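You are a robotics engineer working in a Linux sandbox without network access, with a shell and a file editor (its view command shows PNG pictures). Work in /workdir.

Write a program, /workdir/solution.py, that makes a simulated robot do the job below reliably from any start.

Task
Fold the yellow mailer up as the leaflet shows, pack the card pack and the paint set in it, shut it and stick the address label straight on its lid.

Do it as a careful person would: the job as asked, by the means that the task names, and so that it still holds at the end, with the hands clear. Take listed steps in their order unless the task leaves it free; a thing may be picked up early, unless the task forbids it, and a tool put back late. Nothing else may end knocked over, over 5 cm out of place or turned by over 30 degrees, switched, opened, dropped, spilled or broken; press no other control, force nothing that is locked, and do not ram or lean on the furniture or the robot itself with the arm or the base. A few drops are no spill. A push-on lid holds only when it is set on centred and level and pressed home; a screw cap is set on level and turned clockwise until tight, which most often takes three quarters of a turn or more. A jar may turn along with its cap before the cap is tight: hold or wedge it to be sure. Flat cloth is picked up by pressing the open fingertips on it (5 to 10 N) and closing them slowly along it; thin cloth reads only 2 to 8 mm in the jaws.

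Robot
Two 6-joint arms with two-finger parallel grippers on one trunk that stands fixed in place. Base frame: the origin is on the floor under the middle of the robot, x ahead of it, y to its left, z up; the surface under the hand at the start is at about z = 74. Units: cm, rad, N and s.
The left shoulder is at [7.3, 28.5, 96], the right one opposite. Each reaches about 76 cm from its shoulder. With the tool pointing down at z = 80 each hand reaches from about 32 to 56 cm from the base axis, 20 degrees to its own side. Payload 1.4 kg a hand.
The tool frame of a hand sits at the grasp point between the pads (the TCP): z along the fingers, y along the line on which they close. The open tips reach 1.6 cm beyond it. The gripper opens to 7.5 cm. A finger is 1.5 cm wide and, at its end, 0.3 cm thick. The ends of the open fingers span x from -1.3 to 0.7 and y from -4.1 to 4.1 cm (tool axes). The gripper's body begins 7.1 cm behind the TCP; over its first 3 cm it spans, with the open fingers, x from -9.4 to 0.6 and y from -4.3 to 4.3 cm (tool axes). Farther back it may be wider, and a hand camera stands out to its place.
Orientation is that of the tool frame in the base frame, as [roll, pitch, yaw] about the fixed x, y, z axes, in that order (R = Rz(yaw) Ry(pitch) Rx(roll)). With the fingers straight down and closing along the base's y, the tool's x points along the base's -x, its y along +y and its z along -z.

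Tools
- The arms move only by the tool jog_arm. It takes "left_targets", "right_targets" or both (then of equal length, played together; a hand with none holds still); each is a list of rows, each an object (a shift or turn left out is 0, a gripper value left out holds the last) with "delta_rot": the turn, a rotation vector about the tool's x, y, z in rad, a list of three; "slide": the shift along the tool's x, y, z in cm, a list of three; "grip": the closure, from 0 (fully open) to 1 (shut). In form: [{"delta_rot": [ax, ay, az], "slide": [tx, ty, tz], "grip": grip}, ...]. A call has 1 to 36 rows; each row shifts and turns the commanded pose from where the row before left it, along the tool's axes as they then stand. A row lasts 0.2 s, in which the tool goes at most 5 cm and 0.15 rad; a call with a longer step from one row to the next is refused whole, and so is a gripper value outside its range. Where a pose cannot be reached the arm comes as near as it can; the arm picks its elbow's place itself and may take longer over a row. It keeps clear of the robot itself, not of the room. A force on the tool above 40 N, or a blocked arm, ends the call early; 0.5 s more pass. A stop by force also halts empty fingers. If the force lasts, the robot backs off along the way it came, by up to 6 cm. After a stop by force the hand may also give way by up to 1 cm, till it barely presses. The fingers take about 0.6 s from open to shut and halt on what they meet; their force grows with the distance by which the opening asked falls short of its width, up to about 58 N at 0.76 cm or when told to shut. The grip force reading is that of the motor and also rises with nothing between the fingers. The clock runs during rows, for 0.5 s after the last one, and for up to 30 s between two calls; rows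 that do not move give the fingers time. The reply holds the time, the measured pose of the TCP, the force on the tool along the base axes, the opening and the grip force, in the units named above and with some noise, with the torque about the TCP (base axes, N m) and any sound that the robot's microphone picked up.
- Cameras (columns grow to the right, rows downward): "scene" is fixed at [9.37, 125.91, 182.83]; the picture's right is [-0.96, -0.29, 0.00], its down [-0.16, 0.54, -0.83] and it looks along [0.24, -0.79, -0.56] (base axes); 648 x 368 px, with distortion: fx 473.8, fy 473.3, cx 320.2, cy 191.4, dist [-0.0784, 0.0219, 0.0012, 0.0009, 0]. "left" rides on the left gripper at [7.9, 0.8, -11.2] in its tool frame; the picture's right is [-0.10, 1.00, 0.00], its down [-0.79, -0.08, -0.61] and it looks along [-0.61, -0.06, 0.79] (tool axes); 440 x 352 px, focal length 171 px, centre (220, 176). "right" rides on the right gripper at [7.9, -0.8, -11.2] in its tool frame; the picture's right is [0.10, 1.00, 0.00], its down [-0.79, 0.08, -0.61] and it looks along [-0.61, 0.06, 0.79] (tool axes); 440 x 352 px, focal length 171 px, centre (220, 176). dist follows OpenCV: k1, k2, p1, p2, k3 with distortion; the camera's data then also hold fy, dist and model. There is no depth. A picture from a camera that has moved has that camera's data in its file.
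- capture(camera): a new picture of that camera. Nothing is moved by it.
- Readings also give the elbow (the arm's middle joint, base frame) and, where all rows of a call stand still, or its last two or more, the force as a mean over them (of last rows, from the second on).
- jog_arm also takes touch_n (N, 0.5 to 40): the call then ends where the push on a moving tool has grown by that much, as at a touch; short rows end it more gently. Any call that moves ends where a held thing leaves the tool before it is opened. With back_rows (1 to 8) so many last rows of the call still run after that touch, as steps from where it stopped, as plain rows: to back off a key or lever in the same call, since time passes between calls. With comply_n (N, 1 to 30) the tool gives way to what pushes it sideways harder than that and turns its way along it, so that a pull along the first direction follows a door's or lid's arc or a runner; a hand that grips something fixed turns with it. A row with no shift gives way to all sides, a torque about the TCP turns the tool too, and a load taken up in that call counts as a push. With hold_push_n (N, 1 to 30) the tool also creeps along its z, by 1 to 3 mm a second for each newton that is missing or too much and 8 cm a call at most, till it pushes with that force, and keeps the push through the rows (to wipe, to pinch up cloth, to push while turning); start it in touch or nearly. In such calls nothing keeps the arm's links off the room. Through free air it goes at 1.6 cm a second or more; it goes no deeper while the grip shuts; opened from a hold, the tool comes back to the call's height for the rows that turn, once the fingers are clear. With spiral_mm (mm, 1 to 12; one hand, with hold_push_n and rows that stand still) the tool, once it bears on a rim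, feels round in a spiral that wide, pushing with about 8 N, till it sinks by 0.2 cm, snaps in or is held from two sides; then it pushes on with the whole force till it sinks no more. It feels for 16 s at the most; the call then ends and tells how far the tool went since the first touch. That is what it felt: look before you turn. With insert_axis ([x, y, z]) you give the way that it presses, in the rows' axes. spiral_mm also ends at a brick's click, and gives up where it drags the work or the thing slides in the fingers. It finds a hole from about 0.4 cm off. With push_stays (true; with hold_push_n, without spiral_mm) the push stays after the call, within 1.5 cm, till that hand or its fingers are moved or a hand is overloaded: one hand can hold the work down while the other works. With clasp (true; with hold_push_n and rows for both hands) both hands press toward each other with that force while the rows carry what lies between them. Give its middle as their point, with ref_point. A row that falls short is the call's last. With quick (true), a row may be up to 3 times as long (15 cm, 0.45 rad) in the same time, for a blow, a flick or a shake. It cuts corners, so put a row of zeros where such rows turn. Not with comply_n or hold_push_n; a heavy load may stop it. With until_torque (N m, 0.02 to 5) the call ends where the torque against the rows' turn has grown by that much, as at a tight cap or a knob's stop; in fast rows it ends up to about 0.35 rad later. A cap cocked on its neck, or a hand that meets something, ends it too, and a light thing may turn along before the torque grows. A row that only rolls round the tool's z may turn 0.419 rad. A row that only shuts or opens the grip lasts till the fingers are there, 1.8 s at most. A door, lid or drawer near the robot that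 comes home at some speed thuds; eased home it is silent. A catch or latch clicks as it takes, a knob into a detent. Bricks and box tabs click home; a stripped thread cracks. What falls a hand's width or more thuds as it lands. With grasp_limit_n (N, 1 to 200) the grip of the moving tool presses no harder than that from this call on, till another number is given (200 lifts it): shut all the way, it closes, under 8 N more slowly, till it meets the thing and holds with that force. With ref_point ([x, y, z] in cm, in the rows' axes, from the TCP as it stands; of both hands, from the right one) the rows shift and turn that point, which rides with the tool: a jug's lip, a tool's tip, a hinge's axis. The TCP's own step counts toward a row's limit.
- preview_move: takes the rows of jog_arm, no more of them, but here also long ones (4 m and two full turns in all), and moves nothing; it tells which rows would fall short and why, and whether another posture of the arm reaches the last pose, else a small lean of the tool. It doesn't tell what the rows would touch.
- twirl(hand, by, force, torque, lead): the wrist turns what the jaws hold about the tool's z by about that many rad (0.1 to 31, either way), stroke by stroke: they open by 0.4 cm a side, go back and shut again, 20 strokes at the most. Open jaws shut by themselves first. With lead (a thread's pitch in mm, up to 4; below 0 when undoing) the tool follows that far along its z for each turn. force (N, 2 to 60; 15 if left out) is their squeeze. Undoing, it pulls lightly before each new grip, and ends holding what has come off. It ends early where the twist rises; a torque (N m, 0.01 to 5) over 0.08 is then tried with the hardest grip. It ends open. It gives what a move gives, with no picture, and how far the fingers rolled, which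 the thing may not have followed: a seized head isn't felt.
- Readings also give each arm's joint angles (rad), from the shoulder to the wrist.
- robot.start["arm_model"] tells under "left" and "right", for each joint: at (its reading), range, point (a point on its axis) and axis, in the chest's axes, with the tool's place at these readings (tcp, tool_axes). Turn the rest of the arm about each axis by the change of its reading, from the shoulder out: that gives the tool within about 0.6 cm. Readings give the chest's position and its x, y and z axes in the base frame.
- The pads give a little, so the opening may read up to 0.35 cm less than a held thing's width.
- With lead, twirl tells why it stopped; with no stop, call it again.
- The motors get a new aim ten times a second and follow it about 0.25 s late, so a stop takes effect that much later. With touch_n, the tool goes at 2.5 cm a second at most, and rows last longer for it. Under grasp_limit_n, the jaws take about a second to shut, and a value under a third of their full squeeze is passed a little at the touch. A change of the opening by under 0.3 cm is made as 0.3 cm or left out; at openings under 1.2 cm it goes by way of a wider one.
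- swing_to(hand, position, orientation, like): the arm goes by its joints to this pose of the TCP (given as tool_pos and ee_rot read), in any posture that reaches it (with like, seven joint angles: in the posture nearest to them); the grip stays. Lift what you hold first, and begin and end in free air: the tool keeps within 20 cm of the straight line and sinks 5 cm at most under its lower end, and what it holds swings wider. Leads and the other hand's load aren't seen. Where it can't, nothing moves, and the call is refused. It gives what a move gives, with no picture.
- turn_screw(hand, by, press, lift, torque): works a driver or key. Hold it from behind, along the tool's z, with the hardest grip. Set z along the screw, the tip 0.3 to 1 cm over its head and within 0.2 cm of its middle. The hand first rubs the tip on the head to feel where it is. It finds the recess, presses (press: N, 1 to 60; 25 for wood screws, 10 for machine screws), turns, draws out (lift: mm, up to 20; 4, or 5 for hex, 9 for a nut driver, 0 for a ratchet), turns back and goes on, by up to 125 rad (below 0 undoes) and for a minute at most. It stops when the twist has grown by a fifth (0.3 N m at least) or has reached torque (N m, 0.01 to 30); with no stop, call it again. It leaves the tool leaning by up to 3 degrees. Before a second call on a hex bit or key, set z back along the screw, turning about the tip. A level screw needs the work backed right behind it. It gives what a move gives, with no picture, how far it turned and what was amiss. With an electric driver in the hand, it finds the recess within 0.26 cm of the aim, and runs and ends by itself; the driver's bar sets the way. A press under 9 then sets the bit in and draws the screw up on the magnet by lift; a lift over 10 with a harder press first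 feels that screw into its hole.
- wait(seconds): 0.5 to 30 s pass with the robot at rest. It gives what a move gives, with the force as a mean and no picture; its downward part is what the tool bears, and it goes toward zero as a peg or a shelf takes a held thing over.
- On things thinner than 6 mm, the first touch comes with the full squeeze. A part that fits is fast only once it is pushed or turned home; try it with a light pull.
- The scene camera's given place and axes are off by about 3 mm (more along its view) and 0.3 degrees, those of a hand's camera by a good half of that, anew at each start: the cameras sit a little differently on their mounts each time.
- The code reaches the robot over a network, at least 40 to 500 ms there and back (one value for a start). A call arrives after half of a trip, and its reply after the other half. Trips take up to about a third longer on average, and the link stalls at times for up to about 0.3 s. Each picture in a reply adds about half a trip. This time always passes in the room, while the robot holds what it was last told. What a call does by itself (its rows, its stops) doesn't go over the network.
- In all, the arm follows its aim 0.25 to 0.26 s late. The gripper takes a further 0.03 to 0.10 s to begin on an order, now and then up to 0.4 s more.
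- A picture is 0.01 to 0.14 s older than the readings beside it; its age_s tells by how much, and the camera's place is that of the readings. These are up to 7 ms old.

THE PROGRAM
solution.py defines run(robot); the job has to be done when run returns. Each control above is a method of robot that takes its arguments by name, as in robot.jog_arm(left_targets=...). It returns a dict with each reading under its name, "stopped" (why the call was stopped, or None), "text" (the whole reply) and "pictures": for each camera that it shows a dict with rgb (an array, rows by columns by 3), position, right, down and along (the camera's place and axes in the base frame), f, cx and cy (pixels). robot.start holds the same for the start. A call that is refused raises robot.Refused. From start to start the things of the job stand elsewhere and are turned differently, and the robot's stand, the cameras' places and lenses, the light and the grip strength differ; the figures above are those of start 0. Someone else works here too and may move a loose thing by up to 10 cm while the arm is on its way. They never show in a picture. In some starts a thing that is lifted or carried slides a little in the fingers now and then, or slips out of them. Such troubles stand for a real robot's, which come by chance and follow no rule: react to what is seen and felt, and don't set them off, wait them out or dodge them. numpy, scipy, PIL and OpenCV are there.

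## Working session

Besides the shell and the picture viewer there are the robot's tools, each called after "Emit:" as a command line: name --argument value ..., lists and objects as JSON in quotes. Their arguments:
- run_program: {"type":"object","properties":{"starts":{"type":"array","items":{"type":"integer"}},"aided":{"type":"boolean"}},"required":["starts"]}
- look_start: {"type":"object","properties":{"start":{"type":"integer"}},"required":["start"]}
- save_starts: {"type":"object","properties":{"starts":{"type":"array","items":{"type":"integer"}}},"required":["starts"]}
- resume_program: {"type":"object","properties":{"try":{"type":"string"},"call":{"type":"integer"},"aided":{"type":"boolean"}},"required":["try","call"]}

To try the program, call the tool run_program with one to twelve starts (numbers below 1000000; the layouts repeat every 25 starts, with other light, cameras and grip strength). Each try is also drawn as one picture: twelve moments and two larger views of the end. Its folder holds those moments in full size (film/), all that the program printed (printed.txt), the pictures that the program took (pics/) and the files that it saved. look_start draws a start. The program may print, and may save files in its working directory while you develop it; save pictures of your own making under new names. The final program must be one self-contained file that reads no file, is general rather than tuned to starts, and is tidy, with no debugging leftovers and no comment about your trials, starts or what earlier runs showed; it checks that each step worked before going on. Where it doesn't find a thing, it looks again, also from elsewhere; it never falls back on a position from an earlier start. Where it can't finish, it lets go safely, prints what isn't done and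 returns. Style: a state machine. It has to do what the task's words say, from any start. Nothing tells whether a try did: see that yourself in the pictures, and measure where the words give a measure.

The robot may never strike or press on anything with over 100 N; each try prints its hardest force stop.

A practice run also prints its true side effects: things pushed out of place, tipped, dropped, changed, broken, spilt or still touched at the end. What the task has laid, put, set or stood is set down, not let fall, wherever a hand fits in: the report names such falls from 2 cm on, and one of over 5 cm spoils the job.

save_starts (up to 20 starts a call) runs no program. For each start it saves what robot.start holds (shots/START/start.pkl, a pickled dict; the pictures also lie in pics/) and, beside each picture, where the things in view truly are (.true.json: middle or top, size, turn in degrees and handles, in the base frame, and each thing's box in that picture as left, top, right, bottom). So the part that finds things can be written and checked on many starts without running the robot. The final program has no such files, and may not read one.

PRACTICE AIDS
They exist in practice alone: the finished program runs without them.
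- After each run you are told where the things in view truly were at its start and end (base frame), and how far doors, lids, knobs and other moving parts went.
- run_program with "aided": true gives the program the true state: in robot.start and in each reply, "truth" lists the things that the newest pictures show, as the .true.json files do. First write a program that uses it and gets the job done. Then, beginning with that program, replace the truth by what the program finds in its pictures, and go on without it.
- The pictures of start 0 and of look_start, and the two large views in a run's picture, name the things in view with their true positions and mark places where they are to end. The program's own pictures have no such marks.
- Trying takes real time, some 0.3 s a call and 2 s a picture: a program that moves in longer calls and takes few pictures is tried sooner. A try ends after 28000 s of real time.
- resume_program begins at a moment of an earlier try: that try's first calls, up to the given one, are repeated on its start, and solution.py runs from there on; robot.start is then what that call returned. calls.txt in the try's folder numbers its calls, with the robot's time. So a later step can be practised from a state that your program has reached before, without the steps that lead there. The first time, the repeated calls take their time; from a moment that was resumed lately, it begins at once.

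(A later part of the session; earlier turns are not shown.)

```bash
cd /workdir; cat src/d_fold.py
```

```text
# ---------------------------------------------------------------- working flaps

# A way to do something: the hand, its (pose, opening, mailer) at key moments, its settings, its cost.
Way = namedtuple('Way', 'hand keys settings cost')
WIDTH = {name: ((outline - crease[:2]) @ away[:2]).max() for name, (_, crease, away, outline) in PANELS.items()}
INSET, ROOT, GAPE = 1.0, 1.5, 4.6
LENGTH = {name: np.ptp(outline @ away[1::-1]) for name, (_, _, away, outline) in PANELS.items()}
SPRING = 0.00022    # N m for each degree and each centimetre of a crease


def back_off(M, by):
    return M @ pose(None, (0, 0, -by))


def span(begin, end, step):
    return np.linspace(begin, end, int(abs(end - begin) / step) + 2)


def unfold(mailer, story):
    """The states that a list of changes (flap angles, or 'place') leads through."""
    for change in story:
        mailer = mailer.but(change)
        yield mailer


def between(a, b, t):
    return Mailer(blend(a.place, b.place, t), {name: a.angles[name] * (1 - t) + b.angles[name] * t for name in NAMES})


def milestones(mailer, story):
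    """The states of a story from its start on, with one more between every two."""
    states = [mailer, *unfold(mailer, story)]
    return states + [between(a, b, 0.5) for a, b in zip(states, states[1:])]


def outward(flap):
    """The direction off a flap's outer face, but level where that would lead down."""
    return unit(np.maximum(-flap[:3, 2], (-1, -1, 0)))


def grasp(name, stance, depth):
    """Tool pose in a flap's frame with so much of the flap between the fingers."""
    along, slant, facing = stance
    R = turn(X, -90) @ turn(Y, slant) @ aim(-Z, facing * X)
    return tip_at(R, (along, max(WIDTH[name] - depth, ROOT) + 0.6 * abs(sind(slant)), 0))


class Folder(Arms):
    """The ways of getting hold of a flap and bending it."""

    def choose(self, ways, touching, what, partner=None):
        """The way with the most room for its cost; room beyond 2 cm counts for little.

        The other arm counts as an obstacle if it has to stay where it is."""
        def score(room, cost):
            return np.minimum(np.minimum(room, 1.6 + 0.2 * room), 2.8) - cost

        best, best_score = None, -np.inf
        for hand in dict.fromkeys(way.hand for way in ways):
            mine = [way for way in ways if way.hand is hand]
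            other = self.other(hand).balls() if partner is None and self.other(hand).busy else partner
            poses = np.array([[key[0] for key in way.keys] for way in mine])
            costs, rooms = np.array([way.cost for way in mine]), hand.room(poses).min(1)
            order = np.argsort(-score(rooms, costs), kind='stable')
            for i in range(0, len(order), 12):
                some = [k for k in order[i:i + 12] if rooms[k] > 0 and score(rooms[k], costs[k]) > best_score]
                if not some:
                    continue
                keys = [key for k in some for key in mine[k].keys]
                gaps = self.clearance(hand, poses[some].reshape(-1, 4, 4), np.array([key[1] for key in keys]),
                                      np.array([key[2].frames for key in keys]), touching, other)
                for k, room in zip(some, np.minimum(rooms[some], gaps.reshape(len(some), -1).min(1))):
                    if room > 0 and score(room, costs[k]) > best_score:
                        best, best_score = mine[k], score(room, costs[k])
        if best is None:
            raise Trouble('no room to ' + what)
        return best._replace(cost=2.8 - best_score)

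    @contextmanager
    def imagining(self, *ways):
        """Plan as if hands stood at the ends of these ways; the mailer may be changed at will meanwhile."""
        mailer, hands = self.mailer, [(hand, hand.target, hand.busy) for hand in self.hands.values()]
        for way in ways:
            way.hand.target, way.hand.busy = Target(*way.keys[-1][:2]), True
        try:
            yield
        finally:
            self.mailer = mailer
            for hand, target, busy in hands:
                hand.target, hand.busy = target, busy

    def park(self, hand):
        goal = pose(aim(vec(0.15, -0.25 * hand.side, -1), vec(-1, 0.8 * hand.side, 0)), (31, 30 * hand.side, 95))
        if distance(hand.target.pose, goal)[0] > 1:
            self.travel(hand, goal)

    def arrive(self, way, opening):
        """Bring a hand to the first pose of a way and look at the mailer from there."""
        other = self.other(way.hand)
        if not other.busy:
            self.park(other)
        self.travel(way.hand, way.keys[0][0], opening)
        before = self.mailer.place
        self.look(way.hand)
        shift, angle = distance(before, self.mailer.place)
        if shift > 2 or angle > 0.12:
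            raise Trouble('the mailer has moved')

    # -- raising a flap from the table

    def astride(self, name, stance, inset, lean, opening):
        """Jaws astride a crease, one fingertip on the card `inset` inside it, leaning inward about that tip."""
        along, slant, facing = stance
        frame = self.mailer.flap(name, 0)
        R = frame[:3, :3] @ turn(X, lean) @ turn(Y, slant) @ aim(-Z, facing * X)
        return tip_at(R, apply(frame, (along, -inset, CARD / 2 + 0.4 * abs(sind(slant)))), facing * opening / 2)

    def pinning(self, name, stance, inset, lean, opening, force=16):
        return pressing(self.astride(name, stance, inset, lean, opening), opening, -force * Z, stance[2] * opening / 2)

    def plan_flip(self, name, hands, alongs):
        ways = []
        for lean in (48, 42, 36, 30):
            raised = self.mailer.but({name: lean})
            for stance in product(alongs, (0, 12, -12, 25, -25), (1, -1)):
                at = partial(self.astride, name, stance, INSET, opening=OPEN)
                keys = [(shifted(at(0), 5 * Z), OPEN, self.mailer), (at(0), OPEN, self.mailer), (at(lean), OPEN, raised)]
                ways += [Way(hand, keys, (stance, lean), abs(stance[1]) / 40 + (48 - lean) / 12) for hand in hands]
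        return self.choose(ways, ['table', name], 'flip a flap')

    def flip(self, name, way):
        """Pin the card with one finger, catch the flap's edge with the other and tip the hand over."""
        hand, (stance, lean) = way.hand, way.settings
        rest = self.mailer.angles[name]
        inset = INSET if rest > 8 else min(INSET, (OPEN - WIDTH[name]) / 2 + 0.1)
        at = partial(self.pinning, name, stance, inset)
        reach = WIDTH[name] * cosd(rest) + inset
        asked = reach - 2.4
        self.move(hand, Target(shifted(at(-3, OPEN).pose, 0.7 * Z), OPEN))
        self.settle(hand)
        self.move(hand, at(-3, OPEN, force=0), at(-3, OPEN), speed=0.7)
        self.play({hand: [at(-3, reach)._replace(opening=asked)]}, grasp_limit_n=13)
        self.clench(hand)
        caught = hand.opening
        self.play({hand: [at(a, max(caught - a / 35, asked))._replace(opening=asked) for a in span(0, lean, 3.5)]})
        hand.target = hand.target._replace(opening=hand.opening)
        self.move(hand, at(lean - 12, OPEN, force=4), Target(shifted(at(5, OPEN).pose, 5 * Z)), spin=0.14)

    def clench(self, hand):
        """Wait until closing jaws stand still."""
        for _ in range(4):
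            before = hand.opening
            self.wait(0.5)
            if abs(hand.opening - before) < 0.06:
                return

    # -- pinching a flap that stands off the table

    def around(self, name, stance, depth, angle):
        """Half-open jaws, set for a flap at `angle`, round its edge as it stands.

        Gives the pose clear of the edge, the pose with the outer finger on it, and how deep it is in the jaws."""
        flap = self.mailer.flap(name, angle)
        edge = apply(self.mailer.flap(name), (0, WIDTH[name], -CARD / 2))
        depth = min(depth, (edge[2] - TABLE - 0.35 - 0.6 * abs(sind(stance[1]))) / max(flap[2, 1], 0.1))
        M = shifted(flap @ grasp(name, stance, depth), edge - apply(flap, (0, WIDTH[name], -GAPE / 2)))
        gap = GAPE / 2 - min((angle - self.mailer.angles[name]) / 30, 1.1)
        return shifted(M, gap * outward(flap)), M, depth

    def plan_pinch(self, name, hands, alongs, stories, depth=2.4, slants=(0, 12, -12, 25, -25)):
        """A stance in which to pinch a flap, and then to lead it through one of the stories."""
        ways = []
        for bend in (0, 18, 35, 47):
            angle = self.mailer.angles[name] + bend
            plots = [milestones(self.mailer.but({name: angle}), story) for story in stories]
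            for stance in product(alongs, slants, (1, -1)):
                M, _, deep = self.around(name, stance, depth, angle)
                hold = grasp(name, stance, deep)
                for rank, states in enumerate(plots):
                    keys = [(back_off(M, deep + 3.5), GAPE, self.mailer), (M, GAPE, self.mailer)]
                    keys += [(state.flap(name) @ hold, CARD, state) for state in states]
                    cost = abs(stance[1]) / 60 + (bend / 50) ** 2 + 0.4 * rank
                    ways += [Way(hand, keys, (stance, depth, angle, stories[rank]), cost) for hand in hands]
        return self.choose(ways, ['table', name], 'pinch a flap')

    def pinch(self, name, way):
        hand, (stance, depth, angle, _) = way.hand, way.settings
        self.arrive(way, GAPE)
        clear, M, depth = self.around(name, stance, depth, angle)
        self.move(hand, back_off(clear, depth + 2), clear)
        self.settle(hand, 0.2)
        flap, bend = self.mailer.flap(name, angle), max(angle - self.mailer.angles[name], 0)
        near = depth * np.tan(np.radians(bend)) + 0.6
        closed = shifted(M, (near - GAPE) / 2 * flap[:3, 2])
        self.move(hand, M, Target(closed, near), speed=0.6)
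        self.move(hand, Target(shifted(closed, bend / 80 * outward(flap)), 0), grasp_limit_n=12)
        self.rests = dict(self.mailer.angles)
        self.mailer = self.mailer.but({name: angle})
        self.grip(hand, name, grasp(name, stance, depth))

    # -- leading a pinched flap

    def grip(self, hand, name, hold):
        M = self.mailer.flap(name) @ hold
        self.move(hand, Target(M, 0), speed=0.7, grasp_limit_n=45)
        self.clench(hand)
        if not 0.12 < hand.opening < 0.8:
            raise Trouble('the flap is not between the fingers')
        hand.busy = name, hold

    def bending(self, mailer, name, point, press):
        """Force and moment at a point of a flap that keep its creases bent.

        With `press`, the flap also has to hold the mailer down with that force."""
        screws, moments = [], []
        while name != 'base':
            angle, frame = mailer.angles[name], mailer.flap(name)
            give = 7 + 0.42 * abs(angle)
            self.rests[name] = np.clip(self.rests[name], angle - give, angle + give)
            if name[0] != 'rim':
                screws.append(np.r_[np.cross(frame[:3, 0], point - frame[:3, 3]) / 100, frame[:3, 0]])
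                moments.append(SPRING * LENGTH[name] * (angle - self.rests[name]))
            name = PANELS[name][0]
        down = vec(0, 0, -press, 0, 0, 0)
        scale = vec(0.3, 0.3, 0, 0.04, 0.04, 0.04) if press else np.repeat((1, 0.04), 3)
        return down + scale * np.linalg.lstsq(np.array(screws) * scale, moments - np.array(screws) @ down, rcond=0.05)[0]

    def lead(self, hand, story, press=0):
        """Take the pinched flap through a story."""
        name, hold = hand.busy
        targets = []
        for state in unfold(self.mailer, story):
            shift, angle = distance(self.mailer.flap(name) @ hold, state.flap(name) @ hold)
            for t in span(0, 1, 1 / (max(angle / 0.07, shift / 1.2) + 0.1))[1:]:
                now = between(self.mailer, state, t)
                M = now.flap(name) @ hold
                targets.append(Target(M, 0, self.bending(now, name, M[:3, 3], press)))
            self.mailer = state
        self.move(hand, *targets)

    def relax(self, hand, names, press=0):
        """Ease the creases back to where they will rest."""
        self.lead(hand, [{name: self.rests[name] for name in names}], press)

    def let_go(self, hand):
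        M, hand.busy = hand.target.pose, None
        self.move(hand, Target(M, 0), Target(M, 3), Target(M, 3), back_off(M, 7))

    # -- holding the mailer down

    def plan_hold(self, hand, spots, besides=()):
        """Shut fingers on a spot of the base, out of the ways that the other hand will work in."""
        keys = [key for way in besides for key in way.keys]
        partner = arm_balls(-hand.side, np.array([key[0] for key in keys]), np.array([key[1] for key in keys])) if keys else None
        ways, states = [], [self.mailer] + [key[2] for way in besides for key in way.keys[::-2]]
        for spot, ahead, inward, roll in product(spots, (0, 0.3, 0.6), (0, 0.3, 0.6, 0.9), range(-90, 91, 30)):
            R = aim(vec(ahead, -inward * hand.side, -1), turn(Z, roll) @ -X)
            M = tip_at(R, apply(self.mailer.place, (*spot, CARD + 0.1)))
            ways.append(Way(hand, [(shifted(M, 6 * Z), 0.5, self.mailer)] + [(M, 0.5, state) for state in states],
                            inv(self.mailer.place) @ M, (0.6 if besides else 5) * np.hypot(ahead, inward - 0.6) + 0.1 * np.hypot(*spot)))
        return self.choose(ways, ['table'], 'hold the mailer down', partner=partner)

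    def hold_down(self, way, force=18):
        hand = way.hand
        self.arrive(way, 0.5)
        M = self.mailer.place @ way.settings
        self.move(hand, shifted(M, 0.7 * Z), M, pressing(M, 0.5, -force * Z), speed=1.5)
        hand.busy = True

    def lift_off(self, hand):
        M, hand.busy = hand.target.pose, None
        self.move(hand, M, shifted(M, 7 * Z))

    # -- sweeping a flap round with shut fingers

    def behind(self, mailer, name, R, spot):
        """Shut fingers that just touch the outer face of a flap, their tips near a spot of it."""
        flap, index = mailer.flap(name), NAMES.index(name)
        away = outward(flap)
        upright = abs(flap[2, 0]) < 0.5
        radius = spot[1] - 0.06 * max(90 - mailer.angles[name], 0) * upright
        M, shifts = tip_at(R, apply(flap, (spot[0], radius, 0))), np.arange(0, 8, 0.05)
        balls = apply(M, HAND_BALLS[:FINGERS, :3]) + shifts[:, None, None] * away
        gaps = panel_gaps(mailer.frames, balls.reshape(-1, 3))[index].reshape(-1, FINGERS) - RADII[:FINGERS]
        return shifted(M, shifts[gaps.min(1) < 0].max(initial=0) * away)

    def swept(self, name, angle):
        """The mailer with a flap pushed to an angle; a wall gives a little when its ear is pushed."""
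        parent = PANELS[name][0]
        give = 8 * np.clip((angle - 90) / 60, 0, 1) * (parent != 'base')
        return self.mailer.but({name: angle, parent: self.mailer.angles[parent] - give})

    def plan_sweep(self, name, hand, angle, spot):
        states = [self.swept(name, a) for a in np.linspace(self.mailer.angles[name] - 14, angle, 5)]
        ways = []
        for ahead, inward, roll in product((0, 0.2, 0.4, 0.6), (0, 0.2, 0.4, 0.6), range(-90, 91, 30)):
            R = aim(vec(ahead, -inward * hand.side, -1), turn(Z, roll) @ -X)
            keys = [(self.behind(state, name, R, spot), 0, state) for state in states]
            ways.append(Way(hand, [(shifted(keys[0][0], 5 * Z), 0, self.mailer)] + keys, (R, spot, angle), np.hypot(ahead, inward)))
        return self.choose(ways, [name, 'table'], 'sweep a flap round')

    def sweep(self, name, way):
        hand, (R, spot, angle) = way.hand, way.settings
        self.arrive(way, 0)
        begin, rest = self.mailer.angles[name], 0.58 * angle

        def at(a, rest):
            state = self.swept(name, a)
            force = SPRING * LENGTH[name] * np.clip(a - rest, 0, 7 + 0.42 * a) / spot[1] * 100
            return pressing(self.behind(state, name, R, spot), 0, force * state.flap(name)[:3, 2])

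        start = at(begin - 14, begin)
        self.move(hand, shifted(start.pose, 4 * Z), start, *(at(a, begin) for a in span(begin, angle, 12)))
        self.wait(1)
        self.move(hand, *(at(a, rest) for a in span(angle, rest - 12, 18)[1:]), shifted(at(rest - 12, rest).pose, 6 * Z))
        self.mailer = self.mailer.but({name: rest})

    # -- rolling a side wall over

    def cup(self, side, stance, outer, bent, radius, lean, slack):
        """Jaws round a side wall: one fingertip on the inner wall, the other `slack` cm outside the outer wall."""
        along, slant, facing, _ = stance
        rim = np.clip((bent - 135) * 2, 0, 90)
        mailer = self.mailer.but({('outer', side): outer, ('rim', side): rim, ('inner', side): bent - rim})
        R = mailer.flap(('outer', side), 0)[:3, :3] @ turn(X, -lean) @ turn(Y, slant * side) @ aim(-Z, facing * X)
        touch = apply(mailer.flap(('inner', side)), (along * side, radius, -CARD / 2))
        corner = apply(mailer.flap(('rim', side)), (0, 0, 0))
        opening = np.clip(facing * R[:, 1] @ (touch - corner) + CARD / 2 + slack, 0.6, OPEN)
        return tip_at(R, touch, facing * opening / 2), opening, mailer

    def cup_path(self, side, stance, step):
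        outer, lean = self.mailer.angles['outer', side], stance[3]
        bent = self.mailer.angles['rim', side] + self.mailer.angles['inner', side]
        stages = [(outer, bent - 26, 3.7, lean, 0), (outer + 8, max(bent, 85), 2.4, lean, 0), (58, 88, 3.0, 25, 1.5),
                  (91, 88, 3.6, 35, 1), (91, 112, 3.9, 15, 0.8), (91, 140, 3.9, 0, 0), (91, 180, 3.9, 0, 0)]
        keys = [self.cup(side, stance, *(vec(*a) * (1 - t) + vec(*b) * t))
                for a, b in zip(stages, stages[1:]) for t in np.arange(0, 1, step)] + [self.cup(side, stance, *stages[-1])]
        return [(back_off(keys[0][0], 5), keys[0][1], self.mailer)] + keys

    def plan_roll(self, hand, side):
        ways = [Way(hand, self.cup_path(side, stance, 1), stance, stance[1] / 50 + abs(stance[0]) / 5 + (25 - stance[3]) / 30)
                for stance in product((0, -1), (20, 28, 35, 42), (side,), (25, 12, 0))]
        touching = ['table'] + [(part, side) for part in ('outer', 'rim', 'inner', 'front ear', 'back ear')]
        return self.choose(ways, touching, 'roll a side wall')

    def roll(self, side, way):
        """Stand the outer wall up, fold the inner wall down over the ears and squeeze it home."""
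        hand = way.hand
        self.arrive(way, way.keys[0][1])
        keys, targets = self.cup_path(side, way.settings, 0.25), []
        for i, (M, opening, mailer) in enumerate(keys):
            force = mailer.flap(('inner', side))[:3, :3] @ vec(0, 1, 1.5) if i < 14 else -2 * mailer.flap(('outer', side), 0)[:3, 1]
            targets.append(pressing(M, opening, force * (i > 3)))
        for i in range(0, len(targets), 2):
            self.move(hand, *targets[i:i + 2], grasp_limit_n=15)
        M = keys[-1][0]
        if hand.opening < 3:
            self.move(hand, Target(M, 0), grasp_limit_n=45)
            self.move(hand, pressing(M, 0, -12 * Z), pressing(M, 0, -12 * Z))
        self.move(hand, pressing(M, 0, -5 * Z))
        hand.busy = True
```

```bash
cd /workdir; cat dev/h.py dev/hj.py dev/x5.py dev/mk dev/o dev/lg
```

```text
# ======================= dev harness
import builtins, os, pickle, sys, types
np.set_printoptions(precision=2, suppress=True, linewidth=170)
CAL={1: [-0.00926, -0.00993, 0.01169, -0.03934, -0.02908, 0.07549, -0.00068, 0.00033, -0.00071, 0.08975, 0.12275, -0.22972, 0.0025, -0.01045, 0.00102, -0.48844, 0.34111, 0.36686, 0.0, 0.00123, -0.00084, 0.00912, 0.01441, 0.0054], -1: [-0.00312, -0.00151, 0.01235, 0.01452, -0.00227, -0.01853, -0.00055, -0.00209, -0.00033, 0.10462, 0.05762, 0.2576, -0.00373, -0.02199, 0.00616, 0.95048, 0.142, 0.32079, 0.0, 0.00088, -0.00039, 0.00841, 0.0115, 0.00685]}
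OFFLINE='/runs/' not in os.getcwd()
START=0 if OFFLINE else int(os.getcwd().split('start')[-1]); VAR=START//25
def print(*a,**k):
    if OFFLINE: return builtins.print(*a,**k)
    with open('out.txt','a') as f: builtins.print(*a,file=f,**k)
TN={'front wall':'front','back wall':'back','lid':'lid','tuck flap':'tuck'}
for _s,_w in((1,'right'),(-1,'left')):
    for _a,_b in(('front ear','front ear'),('back ear','back ear'),('lid wing','wing'),('outer wall','outer'),('wall top','rim'),('inner wall','inner')): TN[_w+' '+_a]=(_b,_s)
def short(n): return n[:2] if isinstance(n,str) else 'LR'[n[1]>0]+''.join(w[0] for w in n[0].split())
def show_angles(A): return ' '.join('%s=%.0f'%(short(n),v) for n,v in A.items() if abs(v)>1.4)
class Spy:
    "counts calls, keeps the newest truth, logs"
    def __init__(s,robot,n=0):
        s.robot=robot; s.n=n; s.start=robot.start; s.Refused=robot.Refused; s.truth={}; s.job=None; s.fresh={}; s.time=0; s.note(robot.start)
    def note(s,r):
        s.last=r; s.time=r.get('time',s.time); s.fresh={t['name']:t for t in r.get('truth',[])}; s.truth.update(s.fresh)
    def __getattr__(s,name):
        f=getattr(s.robot,name)
        def g(**k):
            r=f(**k); s.n+=1; s.note(r); return r
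        return g
    def angles(s,fresh=False): return {TN[n[14:]]:t['now'] for n,t in (s.fresh if fresh else s.truth).items() if 'now' in t and n[14:] in TN}
    def mailer(s):
        t=s.truth['yellow mailer']; m=Mailer(flat_pose(*t['centre'][:2],t['yaw']),s.angles())
        P=[(TN[n[14:]],u['centre']) for n,u in s.fresh.items() if 'now' in u]
        if len(P)>3 and t['tilt']<2:
            c=lambda n:np.r_[(PANELS[n][3].min(0)+PANELS[n][3].max(0))/2,.15]
            L=np.array([apply(inv(m.place)@m.frames[NAMES.index(n)],c(n)) for n,_ in P])[:,:2]; W=np.array([p for _,p in P])[:,:2]
            L=L-L.mean(0); W=W-W.mean(0); yaw=np.degrees(np.arctan2((L[:,0]*W[:,1]-L[:,1]*W[:,0]).sum(),(L*W).sum()))
            m=m.but({'place':flat_pose(*t['centre'][:2],t['yaw']+np.clip(wrap(yaw-t['yaw']),-.5,.5))})
        return m
_play=Arms.play
VERBOSE=True
def _logged(self,paths,**o):
    stop=_play(self,paths,**o); sp=self.robot; r=sp.last
    if VERBOSE or stop:
        B=self.mailer.place if self.mailer else np.eye(4); out='#%d %.0fs'%(sp.n,sp.time)
        for h in paths:
            M=h.pose; W=paths[h][-1].pose
            out+=' %s %s miss %s %.1f° F %s o%.2f'%(h.name[0],apply(inv(B)@M,(0,0,TIP)).round(1),(B[:3,:3].T@(apply(M,(0,0,TIP))-apply(W,(0,0,TIP)))).round(2),np.degrees(distance(M,W)[1]),(B[:3,:3].T@r[h.name+'_wrist_force']).round(),h.opening)
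        extra=[l for l in r['text'].split('\n') if not l.startswith(('left','right','chest','time','truth','stopped')) or 'short' in l]
        A=sp.angles(True); old=getattr(self,'_shown',{}); ch={n:v for n,v in A.items() if abs(v-old.get(n,0))>1.5}; self._shown={**old,**ch}
        out+=' '+' '.join('%s=%.0f'%(short(n),v) for n,v in ch.items())
        t=sp.fresh.get('yellow mailer')
        if t:
            D=inv(B)@flat_pose(*t['centre'][:2],t['yaw'],t['centre'][2]-.15)
            if np.linalg.norm(D[:3,3])>.25 or abs(yaw_of(D))>1.1 or t['tilt']>1: out+=' |box %.1f %.1f %.1f %.0f° t%.0f'%(*D[:3,3],yaw_of(D),t['tilt'])
        print(' '.join(out.split()).replace(' miss ',' m').replace('. ',' ').replace('.]',']').replace('[ ','['),stop or '',*extra)
    return stop
Arms.play=_logged
def _register():
    m=types.ModuleType('sol'); sys.modules['sol']=m
    for k,v in list(globals().items()):
        if isinstance(v,type) and v.__module__ in(__name__,'sol'): v.__module__='sol'; setattr(m,k,v)
def checkpoint(job,tag=''):
    if OFFLINE: return
    _register(); sp=job.robot; job.robot=None; pickle.dump((job,sp.truth),open('ck_%d.pkl'%sp.n,'wb')); job.robot=sp
    print('== CK %d %s t=%.0f'%(sp.n,tag,sp.time),show_angles(sp.angles()))
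def restore(robot,run,n):
    _register(); job,tr=pickle.load(open('/workdir/runs/%s/ck_%d.pkl'%(run,n),'rb')); job.robot=Spy(robot,n); job.robot.truth={**tr,**job.robot.truth}; return job

class Job(Folder):
    def look(self,hand=None,*a,**k):
        sp=self.robot
        if OFFLINE: return
        cam=hand.name if hand else 'scene'
        if cam!='scene' and BOTH: sp.capture(camera='scene')
        r=sp.capture(camera=cam)
        self.mailer=sp.mailer()
        save_shot(self,cam,r)
def save_shot(job,cam,r):
    sp=job.robot
    pickle.dump(dict(cam=cam,pic=r['pictures'][cam],truth=dict(sp.truth),fresh=list(sp.fresh),hands={s:(h.q,h.opening,h.load,h.read) for s,h in job.hands.items()}),open('shot_%03d.pkl'%sp.n,'wb'))
def fresh_job(robot):
    job=Job(Spy(robot)); sp=job.robot
    for s,h in job.hands.items(): h.errors=np.array(CAL[s]); h.rebase()
    if OFFLINE: sp.truth.update(TRUTH)
    job.mailer=sp.mailer(); T=sp.truth
    L=flat_pose(*T['address label']['centre'][:2],T['address label']['yaw'])
    job.obstacles['feeder']=block(L@pose(None,(0,2.6,0)),(12,14.4,7.5))
    a,b=T['card pack'],T['paint set']
    job.obstacles['goods']=block(flat_pose(*((vec(*a['centre'])+b['centre'])/2)[:2],a['yaw']-3.5),(13,21,2.9))
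    return job
def run(robot):
    try: main(robot)
    except Trouble as e: print('TROUBLE',e)

_choose=Folder.choose
QUIET=False; BOTH=True
def eases(self,w,touching,partner):
    P=np.array([k[0] for k in w.keys]); o=self.other(w.hand); p=o.balls() if partner is None and o.busy else partner
    return np.minimum(w.hand.room(P),self.clearance(w.hand,P,np.array([k[1] for k in w.keys]),np.array([k[2].frames for k in w.keys]),touching,p)),p
def _ch(self,ways,touching,what,partner=None):
    if QUIET: return _choose(self,ways,touching,what,partner)
    try: w=_choose(self,ways,touching,what,partner)
    except Trouble:
        w=max(ways,key=lambda w:eases(self,w,touching,partner)[0].min()); e,p=eases(self,w,touching,partner); j=int(np.argmin(e)); print('  best',e.round(1),w.hand.name,desc(w.settings),why(self,w.hand,*w.keys[j],touching,p)); raise
    e,p=eases(self,w,touching,partner); j=int(np.argmin(e))
    print(' >',what,w.hand.name,desc(w.settings),'cost %.1f'%w.cost,'k%d'%j,why(self,w.hand,*w.keys[j],touching,p)); return w
def why(self,hand,M,o,m,touching,partner):
    q,mg=inverse(hand.side,M); q=q-hand.errors[:6]; r=np.minimum(q-LIMITS[:,0],LIMITS[:,1]-q); out=[(20*(r.min()-.06),'j%d'%(r.argmin()+1)),(2*mg-1.2,'reach')]
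    C=arm_balls(hand.side,M,o); F=FINGERS
    for n,ob in self.obstacles.items():
        g=outside(ob,C)-RADII
        if n in touching: g[:F]=99
        out.append((g.min(),'%s/%s'%(n,ball(g.argmin()))))
    g=panel_gaps(m.frames,C)-RADII; g[np.array([n in touching for n in NAMES])|('table' in touching)&(m.frames[:,2,2]>.995),:F]=99; a,b=np.unravel_index(g.argmin(),g.shape); out.append((g.min(),'%s/%s'%(short(NAMES[a]),ball(b))))
    if partner is not None: out.append(((cdist(C,partner.reshape(-1,3))-RADII[:,None]-np.resize(RADII,partner.size//3)).min()-1,'other'))
    return ' '.join('%s:%.1f'%(n,v) for v,n in sorted(out)[:2])
def ball(i):
    F=2*len(FINGER)
    return 'finger%d'%(i%len(FINGER)) if i<F else 'body' if i<F+10 else 'cam' if i<F+14 else 'link%d'%(i-F-14)
def desc(s):
    if isinstance(s,np.ndarray) and s.shape==(4,4) and abs(s[2,2])>.5: return 'xy %.1f %.1f yaw %.0f tilt %.0f'%(s[0,3],s[1,3],yaw_of(s),np.degrees(np.arccos(abs(s[2,2]))))
    if isinstance(s,np.ndarray) and s.shape==(4,4): return 'at %.1f %.1f slant %.0f f%d'%(s[0,3],s[1,3],np.degrees(np.arctan2(-s[0,2],-s[1,2])),np.sign(np.cross(Z,s[:3,2])@s[:3,0]))
    if isinstance(s,np.ndarray) and s.shape==(3,3): return 'yaw %.0f tilt %.0f'%(yaw_of(s),np.degrees(np.arccos(abs(s[2,2]))))
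    if isinstance(s,dict): return ' '.join('%s=%.0f'%(short(n),v) for n,v in s.items() if n!='place')
    if isinstance(s,(tuple,list)): return '('+', '.join(desc(x) for x in s)+')'
    return str(s)
Folder.choose=_ch

def done(job,h,tag):
    job.look(h); print(' =>',tag,show_angles(job.mailer.angles),job.mailer.place[:2,3],round(yaw_of(job.mailer.place))); checkpoint(job,tag)
def s_flip(job,hs,n,A,need):
    f=job.plan_flip(n,hs,A); job.arrive(f,OPEN)
    for k in range(6):
        if job.mailer.angles[n]>need: break
        job.flip(n,f); job.look(f.hand); print(' flip',job.mailer.angles[n])
        if OFFLINE: job.mailer=job.mailer.but({n:20})
    checkpoint(job,'flipped')
def s_carry(job,hs,*p):
    w=job.plan_pinch('front',hs,[-4.5,4.5],[[{'place':flat_pose(*p)},{'front':a}] for a in (120,110,100)]); job.pinch('front',w); h=w.hand
    job.lead(h,w.settings[-1][:1],press=1); job.lead(h,w.settings[-1][1:],press=6); job.relax(h,['front'],3); job.let_go(h); done(job,h,'carried')
def s_pre(job,h,n,A,need):
    s_flip(job,[h],n,A,15)
    if job.mailer.angles[n]>need: return
    w=job.plan_pinch(n,[h],A,[[{n:a}] for a in (140,132,124,116)]); job.pinch(n,w)
    job.lead(h,w.settings[-1],press=5); job.relax(h,[n],3); job.let_go(h); done(job,h,'led')
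def sweeps(s): return [('front',160,(-4*s,4.8),80),(('front ear',s),148,(-.4*s,4),76),(('back ear',s),152,(0,4),80)]
def s_hold(job,h,s):
    ws=[]; o=job.other(h); Y=2.2 if job.mailer.angles['front']<80 else 0
    with job.imagining(job.plan_hold(o,[(-5*s,Y)])):
        for n,a,spot,need in sweeps(s):
            if job.mailer.angles[n]<need: ws+=[job.plan_sweep(n,h,a,spot)]; job.mailer=job.mailer.but({n:.58*a})
        if job.mailer.angles['back']>70 or OFFLINE and job.mailer.angles['outer',-s]>80: ws+=[job.plan_roll(h,s)]
    job.hold_down(job.plan_hold(o,[(-x*s,Y) for x in (3,5,6.5)],ws),22); checkpoint(job,'held')
def s_sweeps(job,h,s):
    for n,a,spot,need in sweeps(s):
        for k in range(2):
            if job.mailer.angles[n]<need: job.sweep(n,job.plan_sweep(n,h,a,spot)); done(job,h,'swept')
def s_hoist(job,h,s):
    e=('back ear',s)
    for k in range(4):
        for b in (93,85,75,65,55)[3*(k==0):]:
            try: w=job.plan_pinch(e,[h],[0,s],[[{'back':b}]],depth=3.2,slants=[-s*a for a in (0,10,20,30,40,50)])
            except Trouble: continue
            if w.cost<3.1: break
        job.pinch(e,w); job.lead(h,[{'back':b}],press=5)
        if b>90: break
        job.relax(h,['back',e],2); job.let_go(h); done(job,h,'hoisted')
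    job.lead(h,[{'back':93}],press=12); checkpoint(job,'back up')
def s_roll(job,h,s):
    job.roll(s,job.plan_roll(h,s)); o=job.other(h)
    job.let_go(o)
    done(job,h,'rolled')
    if job.mailer.angles['inner',s]>120: raise Trouble('stop')
    if OFFLINE: job.mailer=job.mailer.but({(p,s):90 for p in ('outer','rim','inner','front ear','back ear')})
PLAN=[eval('lambda j,L,R:'+c) for c in """s_flip(j,[L,R],'front',[-4.5,4.5,-7,7],20);s_carry(j,[L,R],39,0,-90)
s_pre(j,R,('back ear',1),[0,1,-1],50);s_pre(j,L,('back ear',-1),[0,1,-1],50);s_pre(j,R,('inner',1),[0,2,-2],55);s_pre(j,L,('inner',-1),[0,2,-2],55)
s_hold(j,R,1);s_sweeps(j,R,1);j.lift_off(L)
s_hoist(j,L,-1);s_roll(j,R,1);s_sweeps(j,L,-1);s_roll(j,L,-1);j.let_go(L);done(j,L,'box')""".replace('\n',';').split(';')]
PLANS={0:PLAN,1:PLAN}
FROM=None
def main(robot):
    job=restore(robot,*FROM[:2]) if FROM and not OFFLINE else fresh_job(robot); L,R=job.hands[1],job.hands[-1]
    for f in PLANS[VAR][FROM[2] if FROM and not OFFLINE else 0:]: f(job,L,R)
#!/bin/bash
cd /workdir; cat src/a_geo.py src/b_arm.py src/d_fold.py dev/h.py dev/hj.py "$@" > solution.py; python3 -c "import ast;ast.parse(open('solution.py').read())"
#!/bin/bash
cd /workdir/dev; python3 offrun.py src/a_geo.py src/b_arm.py src/d_fold.py dev/h.py dev/hj.py dev/$1 2>&1 | grep -v '^#' | cut -c1-260
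#!/bin/bash
# lg run [from-pattern]
sed -n "/${2:-.}/,\$p" /workdir/runs/$1/out.txt | grep -v '^#.* o[0-9.]* $' | grep -v '^== CK.*XX' | cut -c1-150
```

View /workdir/start0/pics/000_scene.png

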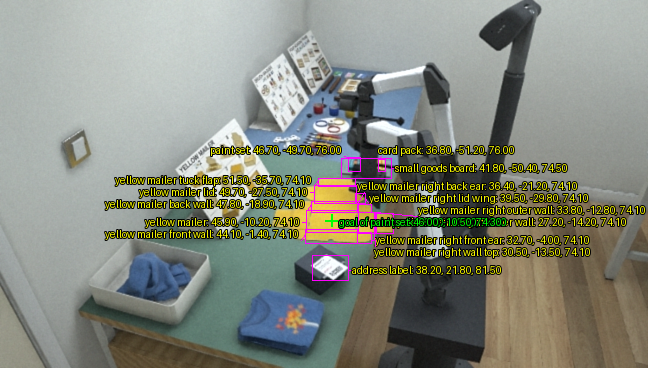

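```bash
cd /workdir; ls runs | tail -5; ls runs/034_start1 | head -50; dev/lg 034_start1 | grep -v '^#' | head -80; ls v | tail -30; cat dev/off.py dev/offrun.py
```

```text
031_start1
032_start1
033_start1
034_start1
035_start1
calls.txt
ck_121.pkl
ck_135.pkl
ck_145.pkl
ck_157.pkl
ck_160.pkl
ck_166.pkl
ck_172.pkl
ck_183.pkl
ck_197.pkl
ck_207.pkl
ck_223.pkl
ck_32.pkl
ck_45.pkl
ck_57.pkl
ck_68.pkl
ck_80.pkl
ck_91.pkl
film
film.png
out.txt
pics
printed.txt
shot_003.pkl
shot_012.pkl
shot_021.pkl
shot_032.pkl
shot_034.pkl
shot_045.pkl
shot_048.pkl
shot_057.pkl
shot_059.pkl
shot_068.pkl
shot_070.pkl
shot_080.pkl
shot_082.pkl
shot_091.pkl
shot_094.pkl
shot_104.pkl
shot_111.pkl
shot_121.pkl
shot_123.pkl
shot_135.pkl
shot_137.pkl
shot_145.pkl
shot_147.pkl
shot_157.pkl
shot_159.pkl
shot_162.pkl
shot_166.pkl
 > flip a flap left ((-4.5, 25, 1), 42) cost 1.2 k2 Rfe/finger1:4.5 j4:6.0
 > catch a flap left ((-4.5, 0, 1), 77, (, fr=100)) cost 3.0 k1 trunk/link1:1.3 table/body:8.6
 flip False 15.2
 flip True 25.5
 flip True 37.9
== CK 32 flipped t=47 fr=38
 => front fr=49 [38.3  0. ] -90
== CK 45 front t=66 fr=49
 > flip a flap right ((2, 0, 1), 42) cost 0.8 k1 goods/finger3:3.3 Rfe/finger0:3.7
 > catch a flap right ((2, 12, 1), 63, (Ri=138)) cost 1.5 k1 goods/finger5:2.1 Rfe/finger0:5.9
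 flip True 17.7
== CK 57 flipped t=85 fr=49 Ri=18
 => prebent fr=49 Ri=67 [38.1  0. ] -90
== CK 68 prebent t=107 fr=49 Ri=67
 > flip a flap right ((-1, 25, 1), 48) cost 1.6 k2 reach:1.8 j4:4.0
 > catch a flap right ((0, 12, 1), 55, (Rbe=114)) cost 2.4 k1 Ri/finger7:1.5 goods/finger11:5.9
 flip True 20.7
== CK 80 flipped t=123 fr=48 Ri=67 Rbe=21
 => prebent fr=48 Rbe=57 Ri=67 [38.3 -0.1] -89
== CK 91 prebent t=144 fr=48 Ri=67 Rbe=57
 > flip a flap left ((-2, -25, -1), 48) cost 1.9 k1 feeder/finger9:1.5 Lfe/finger0:3.2
 > catch a flap left ((-2, -25, -1), 77, (Li=138)) cost 3.4 k1 feeder/finger9:1.1 trunk/cam:3.6
 flip False -1.0
 flip True 21.7
 flip False 45.8
== CK 121 flipped t=187 fr=48 Li=46 Ri=66 Rbe=57
 => prebent fr=48 Rbe=57 Ri=66 Li=69 [38.2  0.3] -89
== CK 135 prebent t=210 fr=48 Li=69 Ri=66 Rbe=57
 > flip a flap left ((1, -25, -1), 48) cost 1.6 k1 Li/finger7:1.8 feeder/finger10:6.4
 > catch a flap left ((0, -12, -1), 55, (Lbe=114)) cost 2.4 k1 Li/finger7:1.5 feeder/body:2.2
 flip True 20.2
== CK 145 flipped t=224 fr=48 Li=69 Lbe=20 Ri=66 Rbe=56
 => prebent fr=48 Rbe=56 Ri=66 Lbe=57 Li=68 [37.9  0.3] -89
== CK 157 prebent t=245 fr=48 Li=68 Lbe=57 Ri=66 Rbe=56
 > hold the mailer down left xy -5.8 2.2 yaw -114 tilt 31 cost 1.7 k1 Lbe/body:1.6 table/body:6.6
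 > sweep a flap round right (yaw 120 tilt 0, (-4, 4.8), 160) cost 0.7 k3 Rfe/finger3:2.5 j6:5.2
 > sweep a flap round right (yaw 150 tilt 0, (-0.4, 4), 135) cost 0.7 k5 fr/finger2:2.5 other:7.5
 > pinch a flap right (at 0.8 4.1 slant 30 f1, 66.1, (Ro=45 Ri=76, Ro=88 Ri=24)) cost 2.0 k0 trunk/cam:1.7 goods/finger0:6.8
 > hold the mailer down left xy -5.8 2.2 yaw -114 tilt 31 cost 1.7 k1 Lbe/body:1.6 other:2.0
== CK 160 held t=255 fr=48 Li=68 Lbe=57 Ri=66 Rbe=56
 > sweep a flap round right (yaw 120 tilt 0, (-4, 4.8), 160) cost 0.7 k3 Rfe/finger3:2.5 j6:5.2
 => crushed fr=38 Rbe=56 Ri=66 Lbe=57 Li=68 [37.9  0.3] -89
== CK 166 crushed t=268 fr=38 Li=68 Lbe=57 Ri=66 Rbe=56
 > sweep a flap round right (yaw 120 tilt 0, (-0.4, 4), 135) cost 1.2 k1 fr/finger2:1.6 trunk/cam:1.7
 => ear fr=27 Rfe=78 Rbe=56 Ri=66 Lbe=57 Li=68 [37.9  0.3] -89
== CK 172 ear t=278 fr=27 Li=68 Lbe=57 Ri=66 Rfe=78 Rbe=56
 > pinch a flap right (at 0.8 4.1 slant 30 f1, 66.1, (Ro=45 Ri=76, Ro=88 Ri=24)) cost 1.9 k0 trunk/cam:1.8 goods/finger0:6.7
 => lifted fr=27 Rfe=78 Rbe=56 Ro=41 Rr=-2 Ri=50 Lbe=57 Li=68 [37.9  0.3] -89
== CK 183 lifted t=301 fr=27 Li=68 Lbe=57 Ri=50 Rr=-2 Rfe=78 Ro=41 Rbe=56
 > pinch a flap left (at 0.3 4.0 slant 10 f-1, 72.0, (ba=65)) cost 2.9 k3 Lfe/cam:0.3 table/cam:2.5
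 => hoisted fr=28 ba=25 Rfe=78 Rbe=57 Ro=41 Rr=-2 Ri=51 Lbe=57 Li=68 [37.7  0.4] -89
== CK 197 hoisted t=328 fr=28 Li=68 Lbe=57 ba=25 Ri=51 Rr=-2 Rfe=78 Ro=41 Rbe=57
 > pinch a flap left (at 0.8 4.0 slant 30 f-1, 56.9, (ba=93)) cost 3.2 k3 table/cam:0.1 Li/cam:1.2
== CK 207 back up t=346 fr=28 Li=68 Lbe=56 ba=92 Ri=51 Rr=-2 Rfe=78 Ro=41 Rbe=57
 > roll a side wall right (0, 35, 1) cost 1.8 k0 trunk/cam:1.7 j3:5.6
 => rolled fr=29 ba=92 Rfe=76 Rbe=57 Ro=12 Ri=91 Lbe=57 Li=68 [36.6  0.4] -83
== CK 223 rolled t=376 fr=29 Li=68 Lbe=57 ba=92 Ri=91 Rfe=76 Ro=12 Rbe=57
 > hold the mailer down right xy 5.7 1.7 yaw 2 tilt 34 cost 4.0 k1 tu/link0:0.8 table/cam:5.2
 > sweep a flap round left (yaw 83 tilt 32, (4, 4.8), 160) cost 3.2 k1 trunk/link1:0.2 Li/cam:2.4
 > sweep a flap round left (yaw 83 tilt 32, (0.4, 4), 135) cost 1.6 k5 fr/finger4:1.8 other:3.5
  best [-1.6  0.9  0.9 -1.4 -1.6  0.8 -1.2] left (at 1.0 4.0 slant -38 f-1, 98.2, (Lo=45 Li=76, Lo=88 Li=24)) trunk/cam:-1.6 fr/finger4:4.2
TROUBLE no room to pinch a flap
a.png
all0.png
all1.png
all2.png
b.png
left.png
m.png
right.png
scene.png
import sys,os,pickle,json
os.environ['OPENBLAS_NUM_THREADS']='1'
def load(*files):
    g={'__name__':'solmod'}; exec(compile(''.join(open('/workdir/'+f).read() for f in files),'sol','exec'),g); return g
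class Refused(Exception): pass
class Fake:
    Refused=Refused
    def __init__(s,g,st=1):
        s.g=g; s.start={k:v for k,v in pickle.load(open(f'/workdir/shots/{st}/start.pkl','rb')).items()}; s.r=dict(s.start); s.r['stopped']=None; s.r['text']=''; s.r.pop('truth',None)
    def jog_arm(s,**k):
        g=s.g; Ro=g['Rotation']; r=s.r=dict(s.r); n=0
        for h in('left','right'):
            M=g['pose'](Ro.from_euler('xyz',r[h+'_ee_rot']).as_matrix(),r[h+'_tool_pos'])
            for row in k.get(h+'_targets',[]):
                M=M@g['twist'](row['delta_rot']+row['slide']); r[h+'_opening']=max(.3,7.5*(1-row['grip'])); n=max(n,len(k[h+'_targets']))
            r[h+'_ee_rot']=Ro.from_matrix(M[:3,:3]).as_euler('xyz'); r[h+'_tool_pos']=M[:3,3]
        r['time']+=.2*n+.8; return r
    def wait(s,seconds): s.r['time']+=seconds; return s.r
def truth(s):
    T={}
    for c in ['scene','left','right']:
        for t in json.load(open(f'/workdir/shots/{s}/pics/000_{c}.true.json'))['things']: T[t['name']]=t
    return T
from off import *
import time
g=load(*sys.argv[1:]); st=int(os.environ.get('ST',1)); g['TRUTH']=truth(st); g['VAR']=int(os.environ.get('VAR',0)); t=time.time(); g['run'](Fake(g,st)); print('cpu',time.time()-t)
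```

View /workdir/runs/034_start1/film.png

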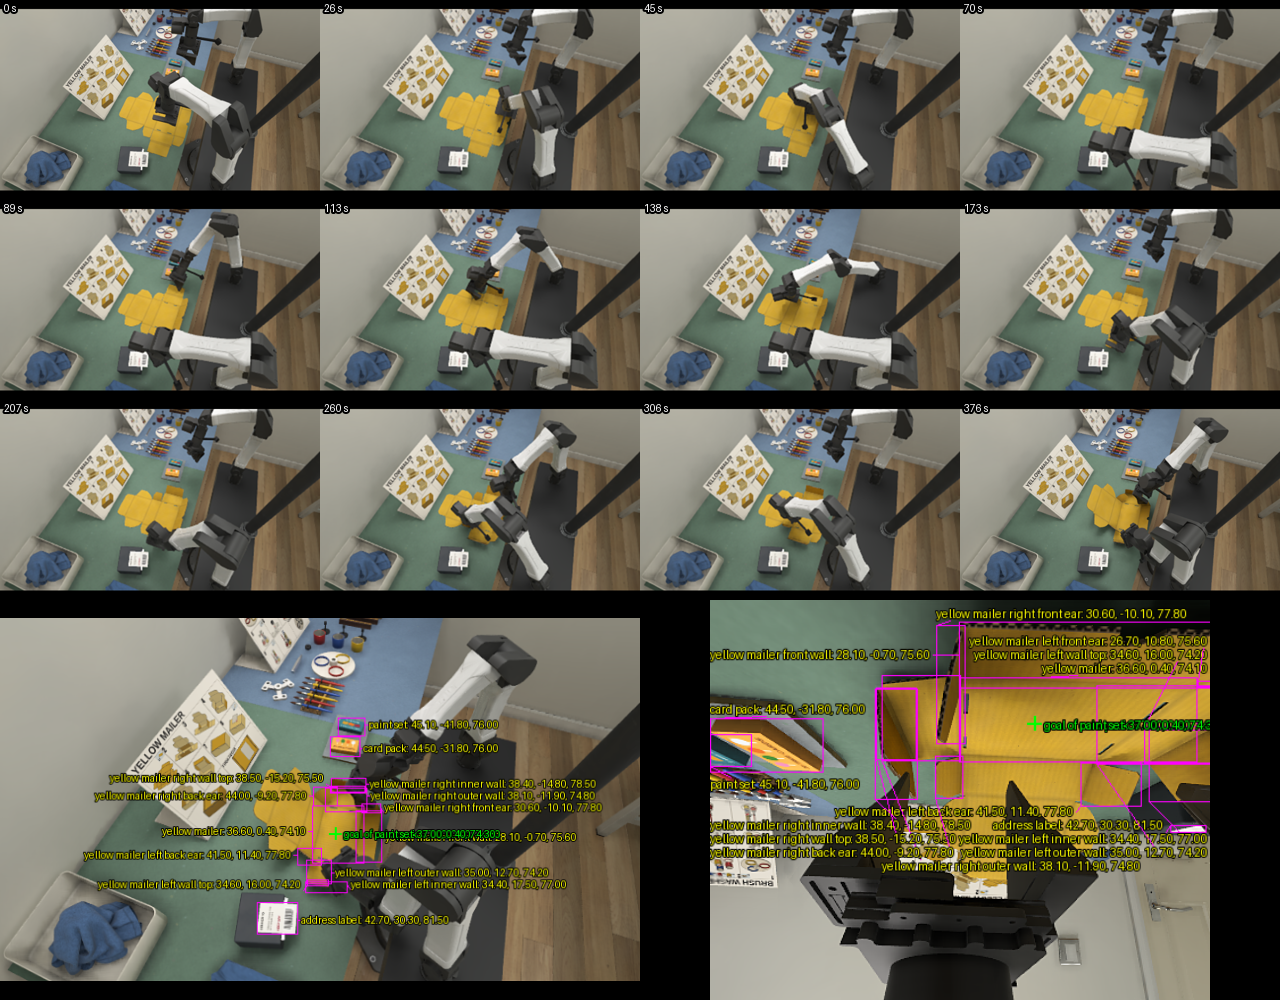

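```bash
cd /workdir/dev; ./o x5.py; cat mont.py; cat lay2.py
```

```text
 > flip a flap left ((4.5, 25, 1), 48) cost 1.2 k2 j4:3.0 Lfe/finger0:3.9
 flip 0.0
 flip 20
 flip 20
 flip 20
 flip 20
 flip 20
  best [-0.9 -1.1  1.9  1.9  1.9  1.9  1.9] left ((-4.5, 0, 1), 2.4, 67, (, fr=100)) trunk/link1:-1.1 Rfe/finger3:1.8
TROUBLE no room to pinch a flap
cpu 1.1570234298706055
import sys
from PIL import Image, ImageDraw
def mont(files,out,cols=3,scale=1.0,rot=False,crop=None):
    ims=[]
    for f in files:
        im=Image.open(f).convert('RGB')
        if crop: im=im.crop(crop)
        if rot and im.width<=440: im=im.rotate(180)
        im=im.resize((int(im.width*scale),int(im.height*scale)),Image.LANCZOS)
        ImageDraw.Draw(im).text((3,3),f.split('/')[-1][:-4],fill=(255,0,0))
        ims.append(im)
    w=max(i.width for i in ims);h=max(i.height for i in ims)
    W=Image.new('RGB',(w*min(cols,len(ims)),h*((len(ims)+cols-1)//cols)))
    for i,im in enumerate(ims): W.paste(im,((i%cols)*w,(i//cols)*h))
    W.save(out)
if __name__=='__main__':
    import argparse
    a=argparse.ArgumentParser();a.add_argument('f',nargs='+');a.add_argument('-o',default='/workdir/v/m.png');a.add_argument('-c',type=int,default=3);a.add_argument('-s',type=float,default=1);a.add_argument('-r',action='store_true');a.add_argument('--crop',type=int,nargs=4)
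    x=a.parse_args();mont(x.f,x.o,x.c,x.s,x.r,x.crop)
from off import *
g=load('src/a_geo.py','src/b_arm.py','src/d_fold.py','dev/h.py','dev/hj.py'); globals().update({k:v for k,v in g.items() if not k.startswith('__')})
ims=[]
S=2.1
def P(p): p=np.atleast_2d(p); return np.c_[(62-p[:,1])*S,(82-p[:,0])*S].astype(np.int32)
for st in range(25):
    g['TRUTH']=truth(st); job=fresh_job(Fake(g,st)); m=job.mailer
    im=np.full((int(72*S),int(124*S),3),255,np.uint8)
    for x in range(20,81,10): cv2.polylines(im,[P([(x,-62),(x,62)])],0,(225,225,225))
    for y in range(-60,61,10): cv2.polylines(im,[P([(10,y),(82,y)])],0,(225,225,225) if y else (150,150,150))
    for n,F in zip(NAMES,m.frames): o=PANELS[n][3]; cv2.polylines(im,[P(apply(F,np.c_[o,0*o[:,0]]))],1,(0,140,200))
    for n in('feeder','goods'):
        into,h=job.obstacles[n]; cv2.fillPoly(im,[P(apply(inv(into),np.array([(1,1,0),(1,-1,0),(-1,-1,0),(-1,1,0)])*h))],(60,60,60) if n=='feeder' else (160,160,160))
    for y in(30,-30): cv2.circle(im,tuple(int(v) for v in P((6,y))[0]),int(49*S),(255,150,150))
    cv2.putText(im,str(st),(2,14),0,.5,(0,0,255)); cv2.rectangle(im,(0,0),(im.shape[1]-1,im.shape[0]-1),(0,0,0)); ims.append(im)
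cv2.imwrite('../v/a.png',np.vstack([np.hstack(ims[i:i+5]) for i in range(0,25,5)]))
```

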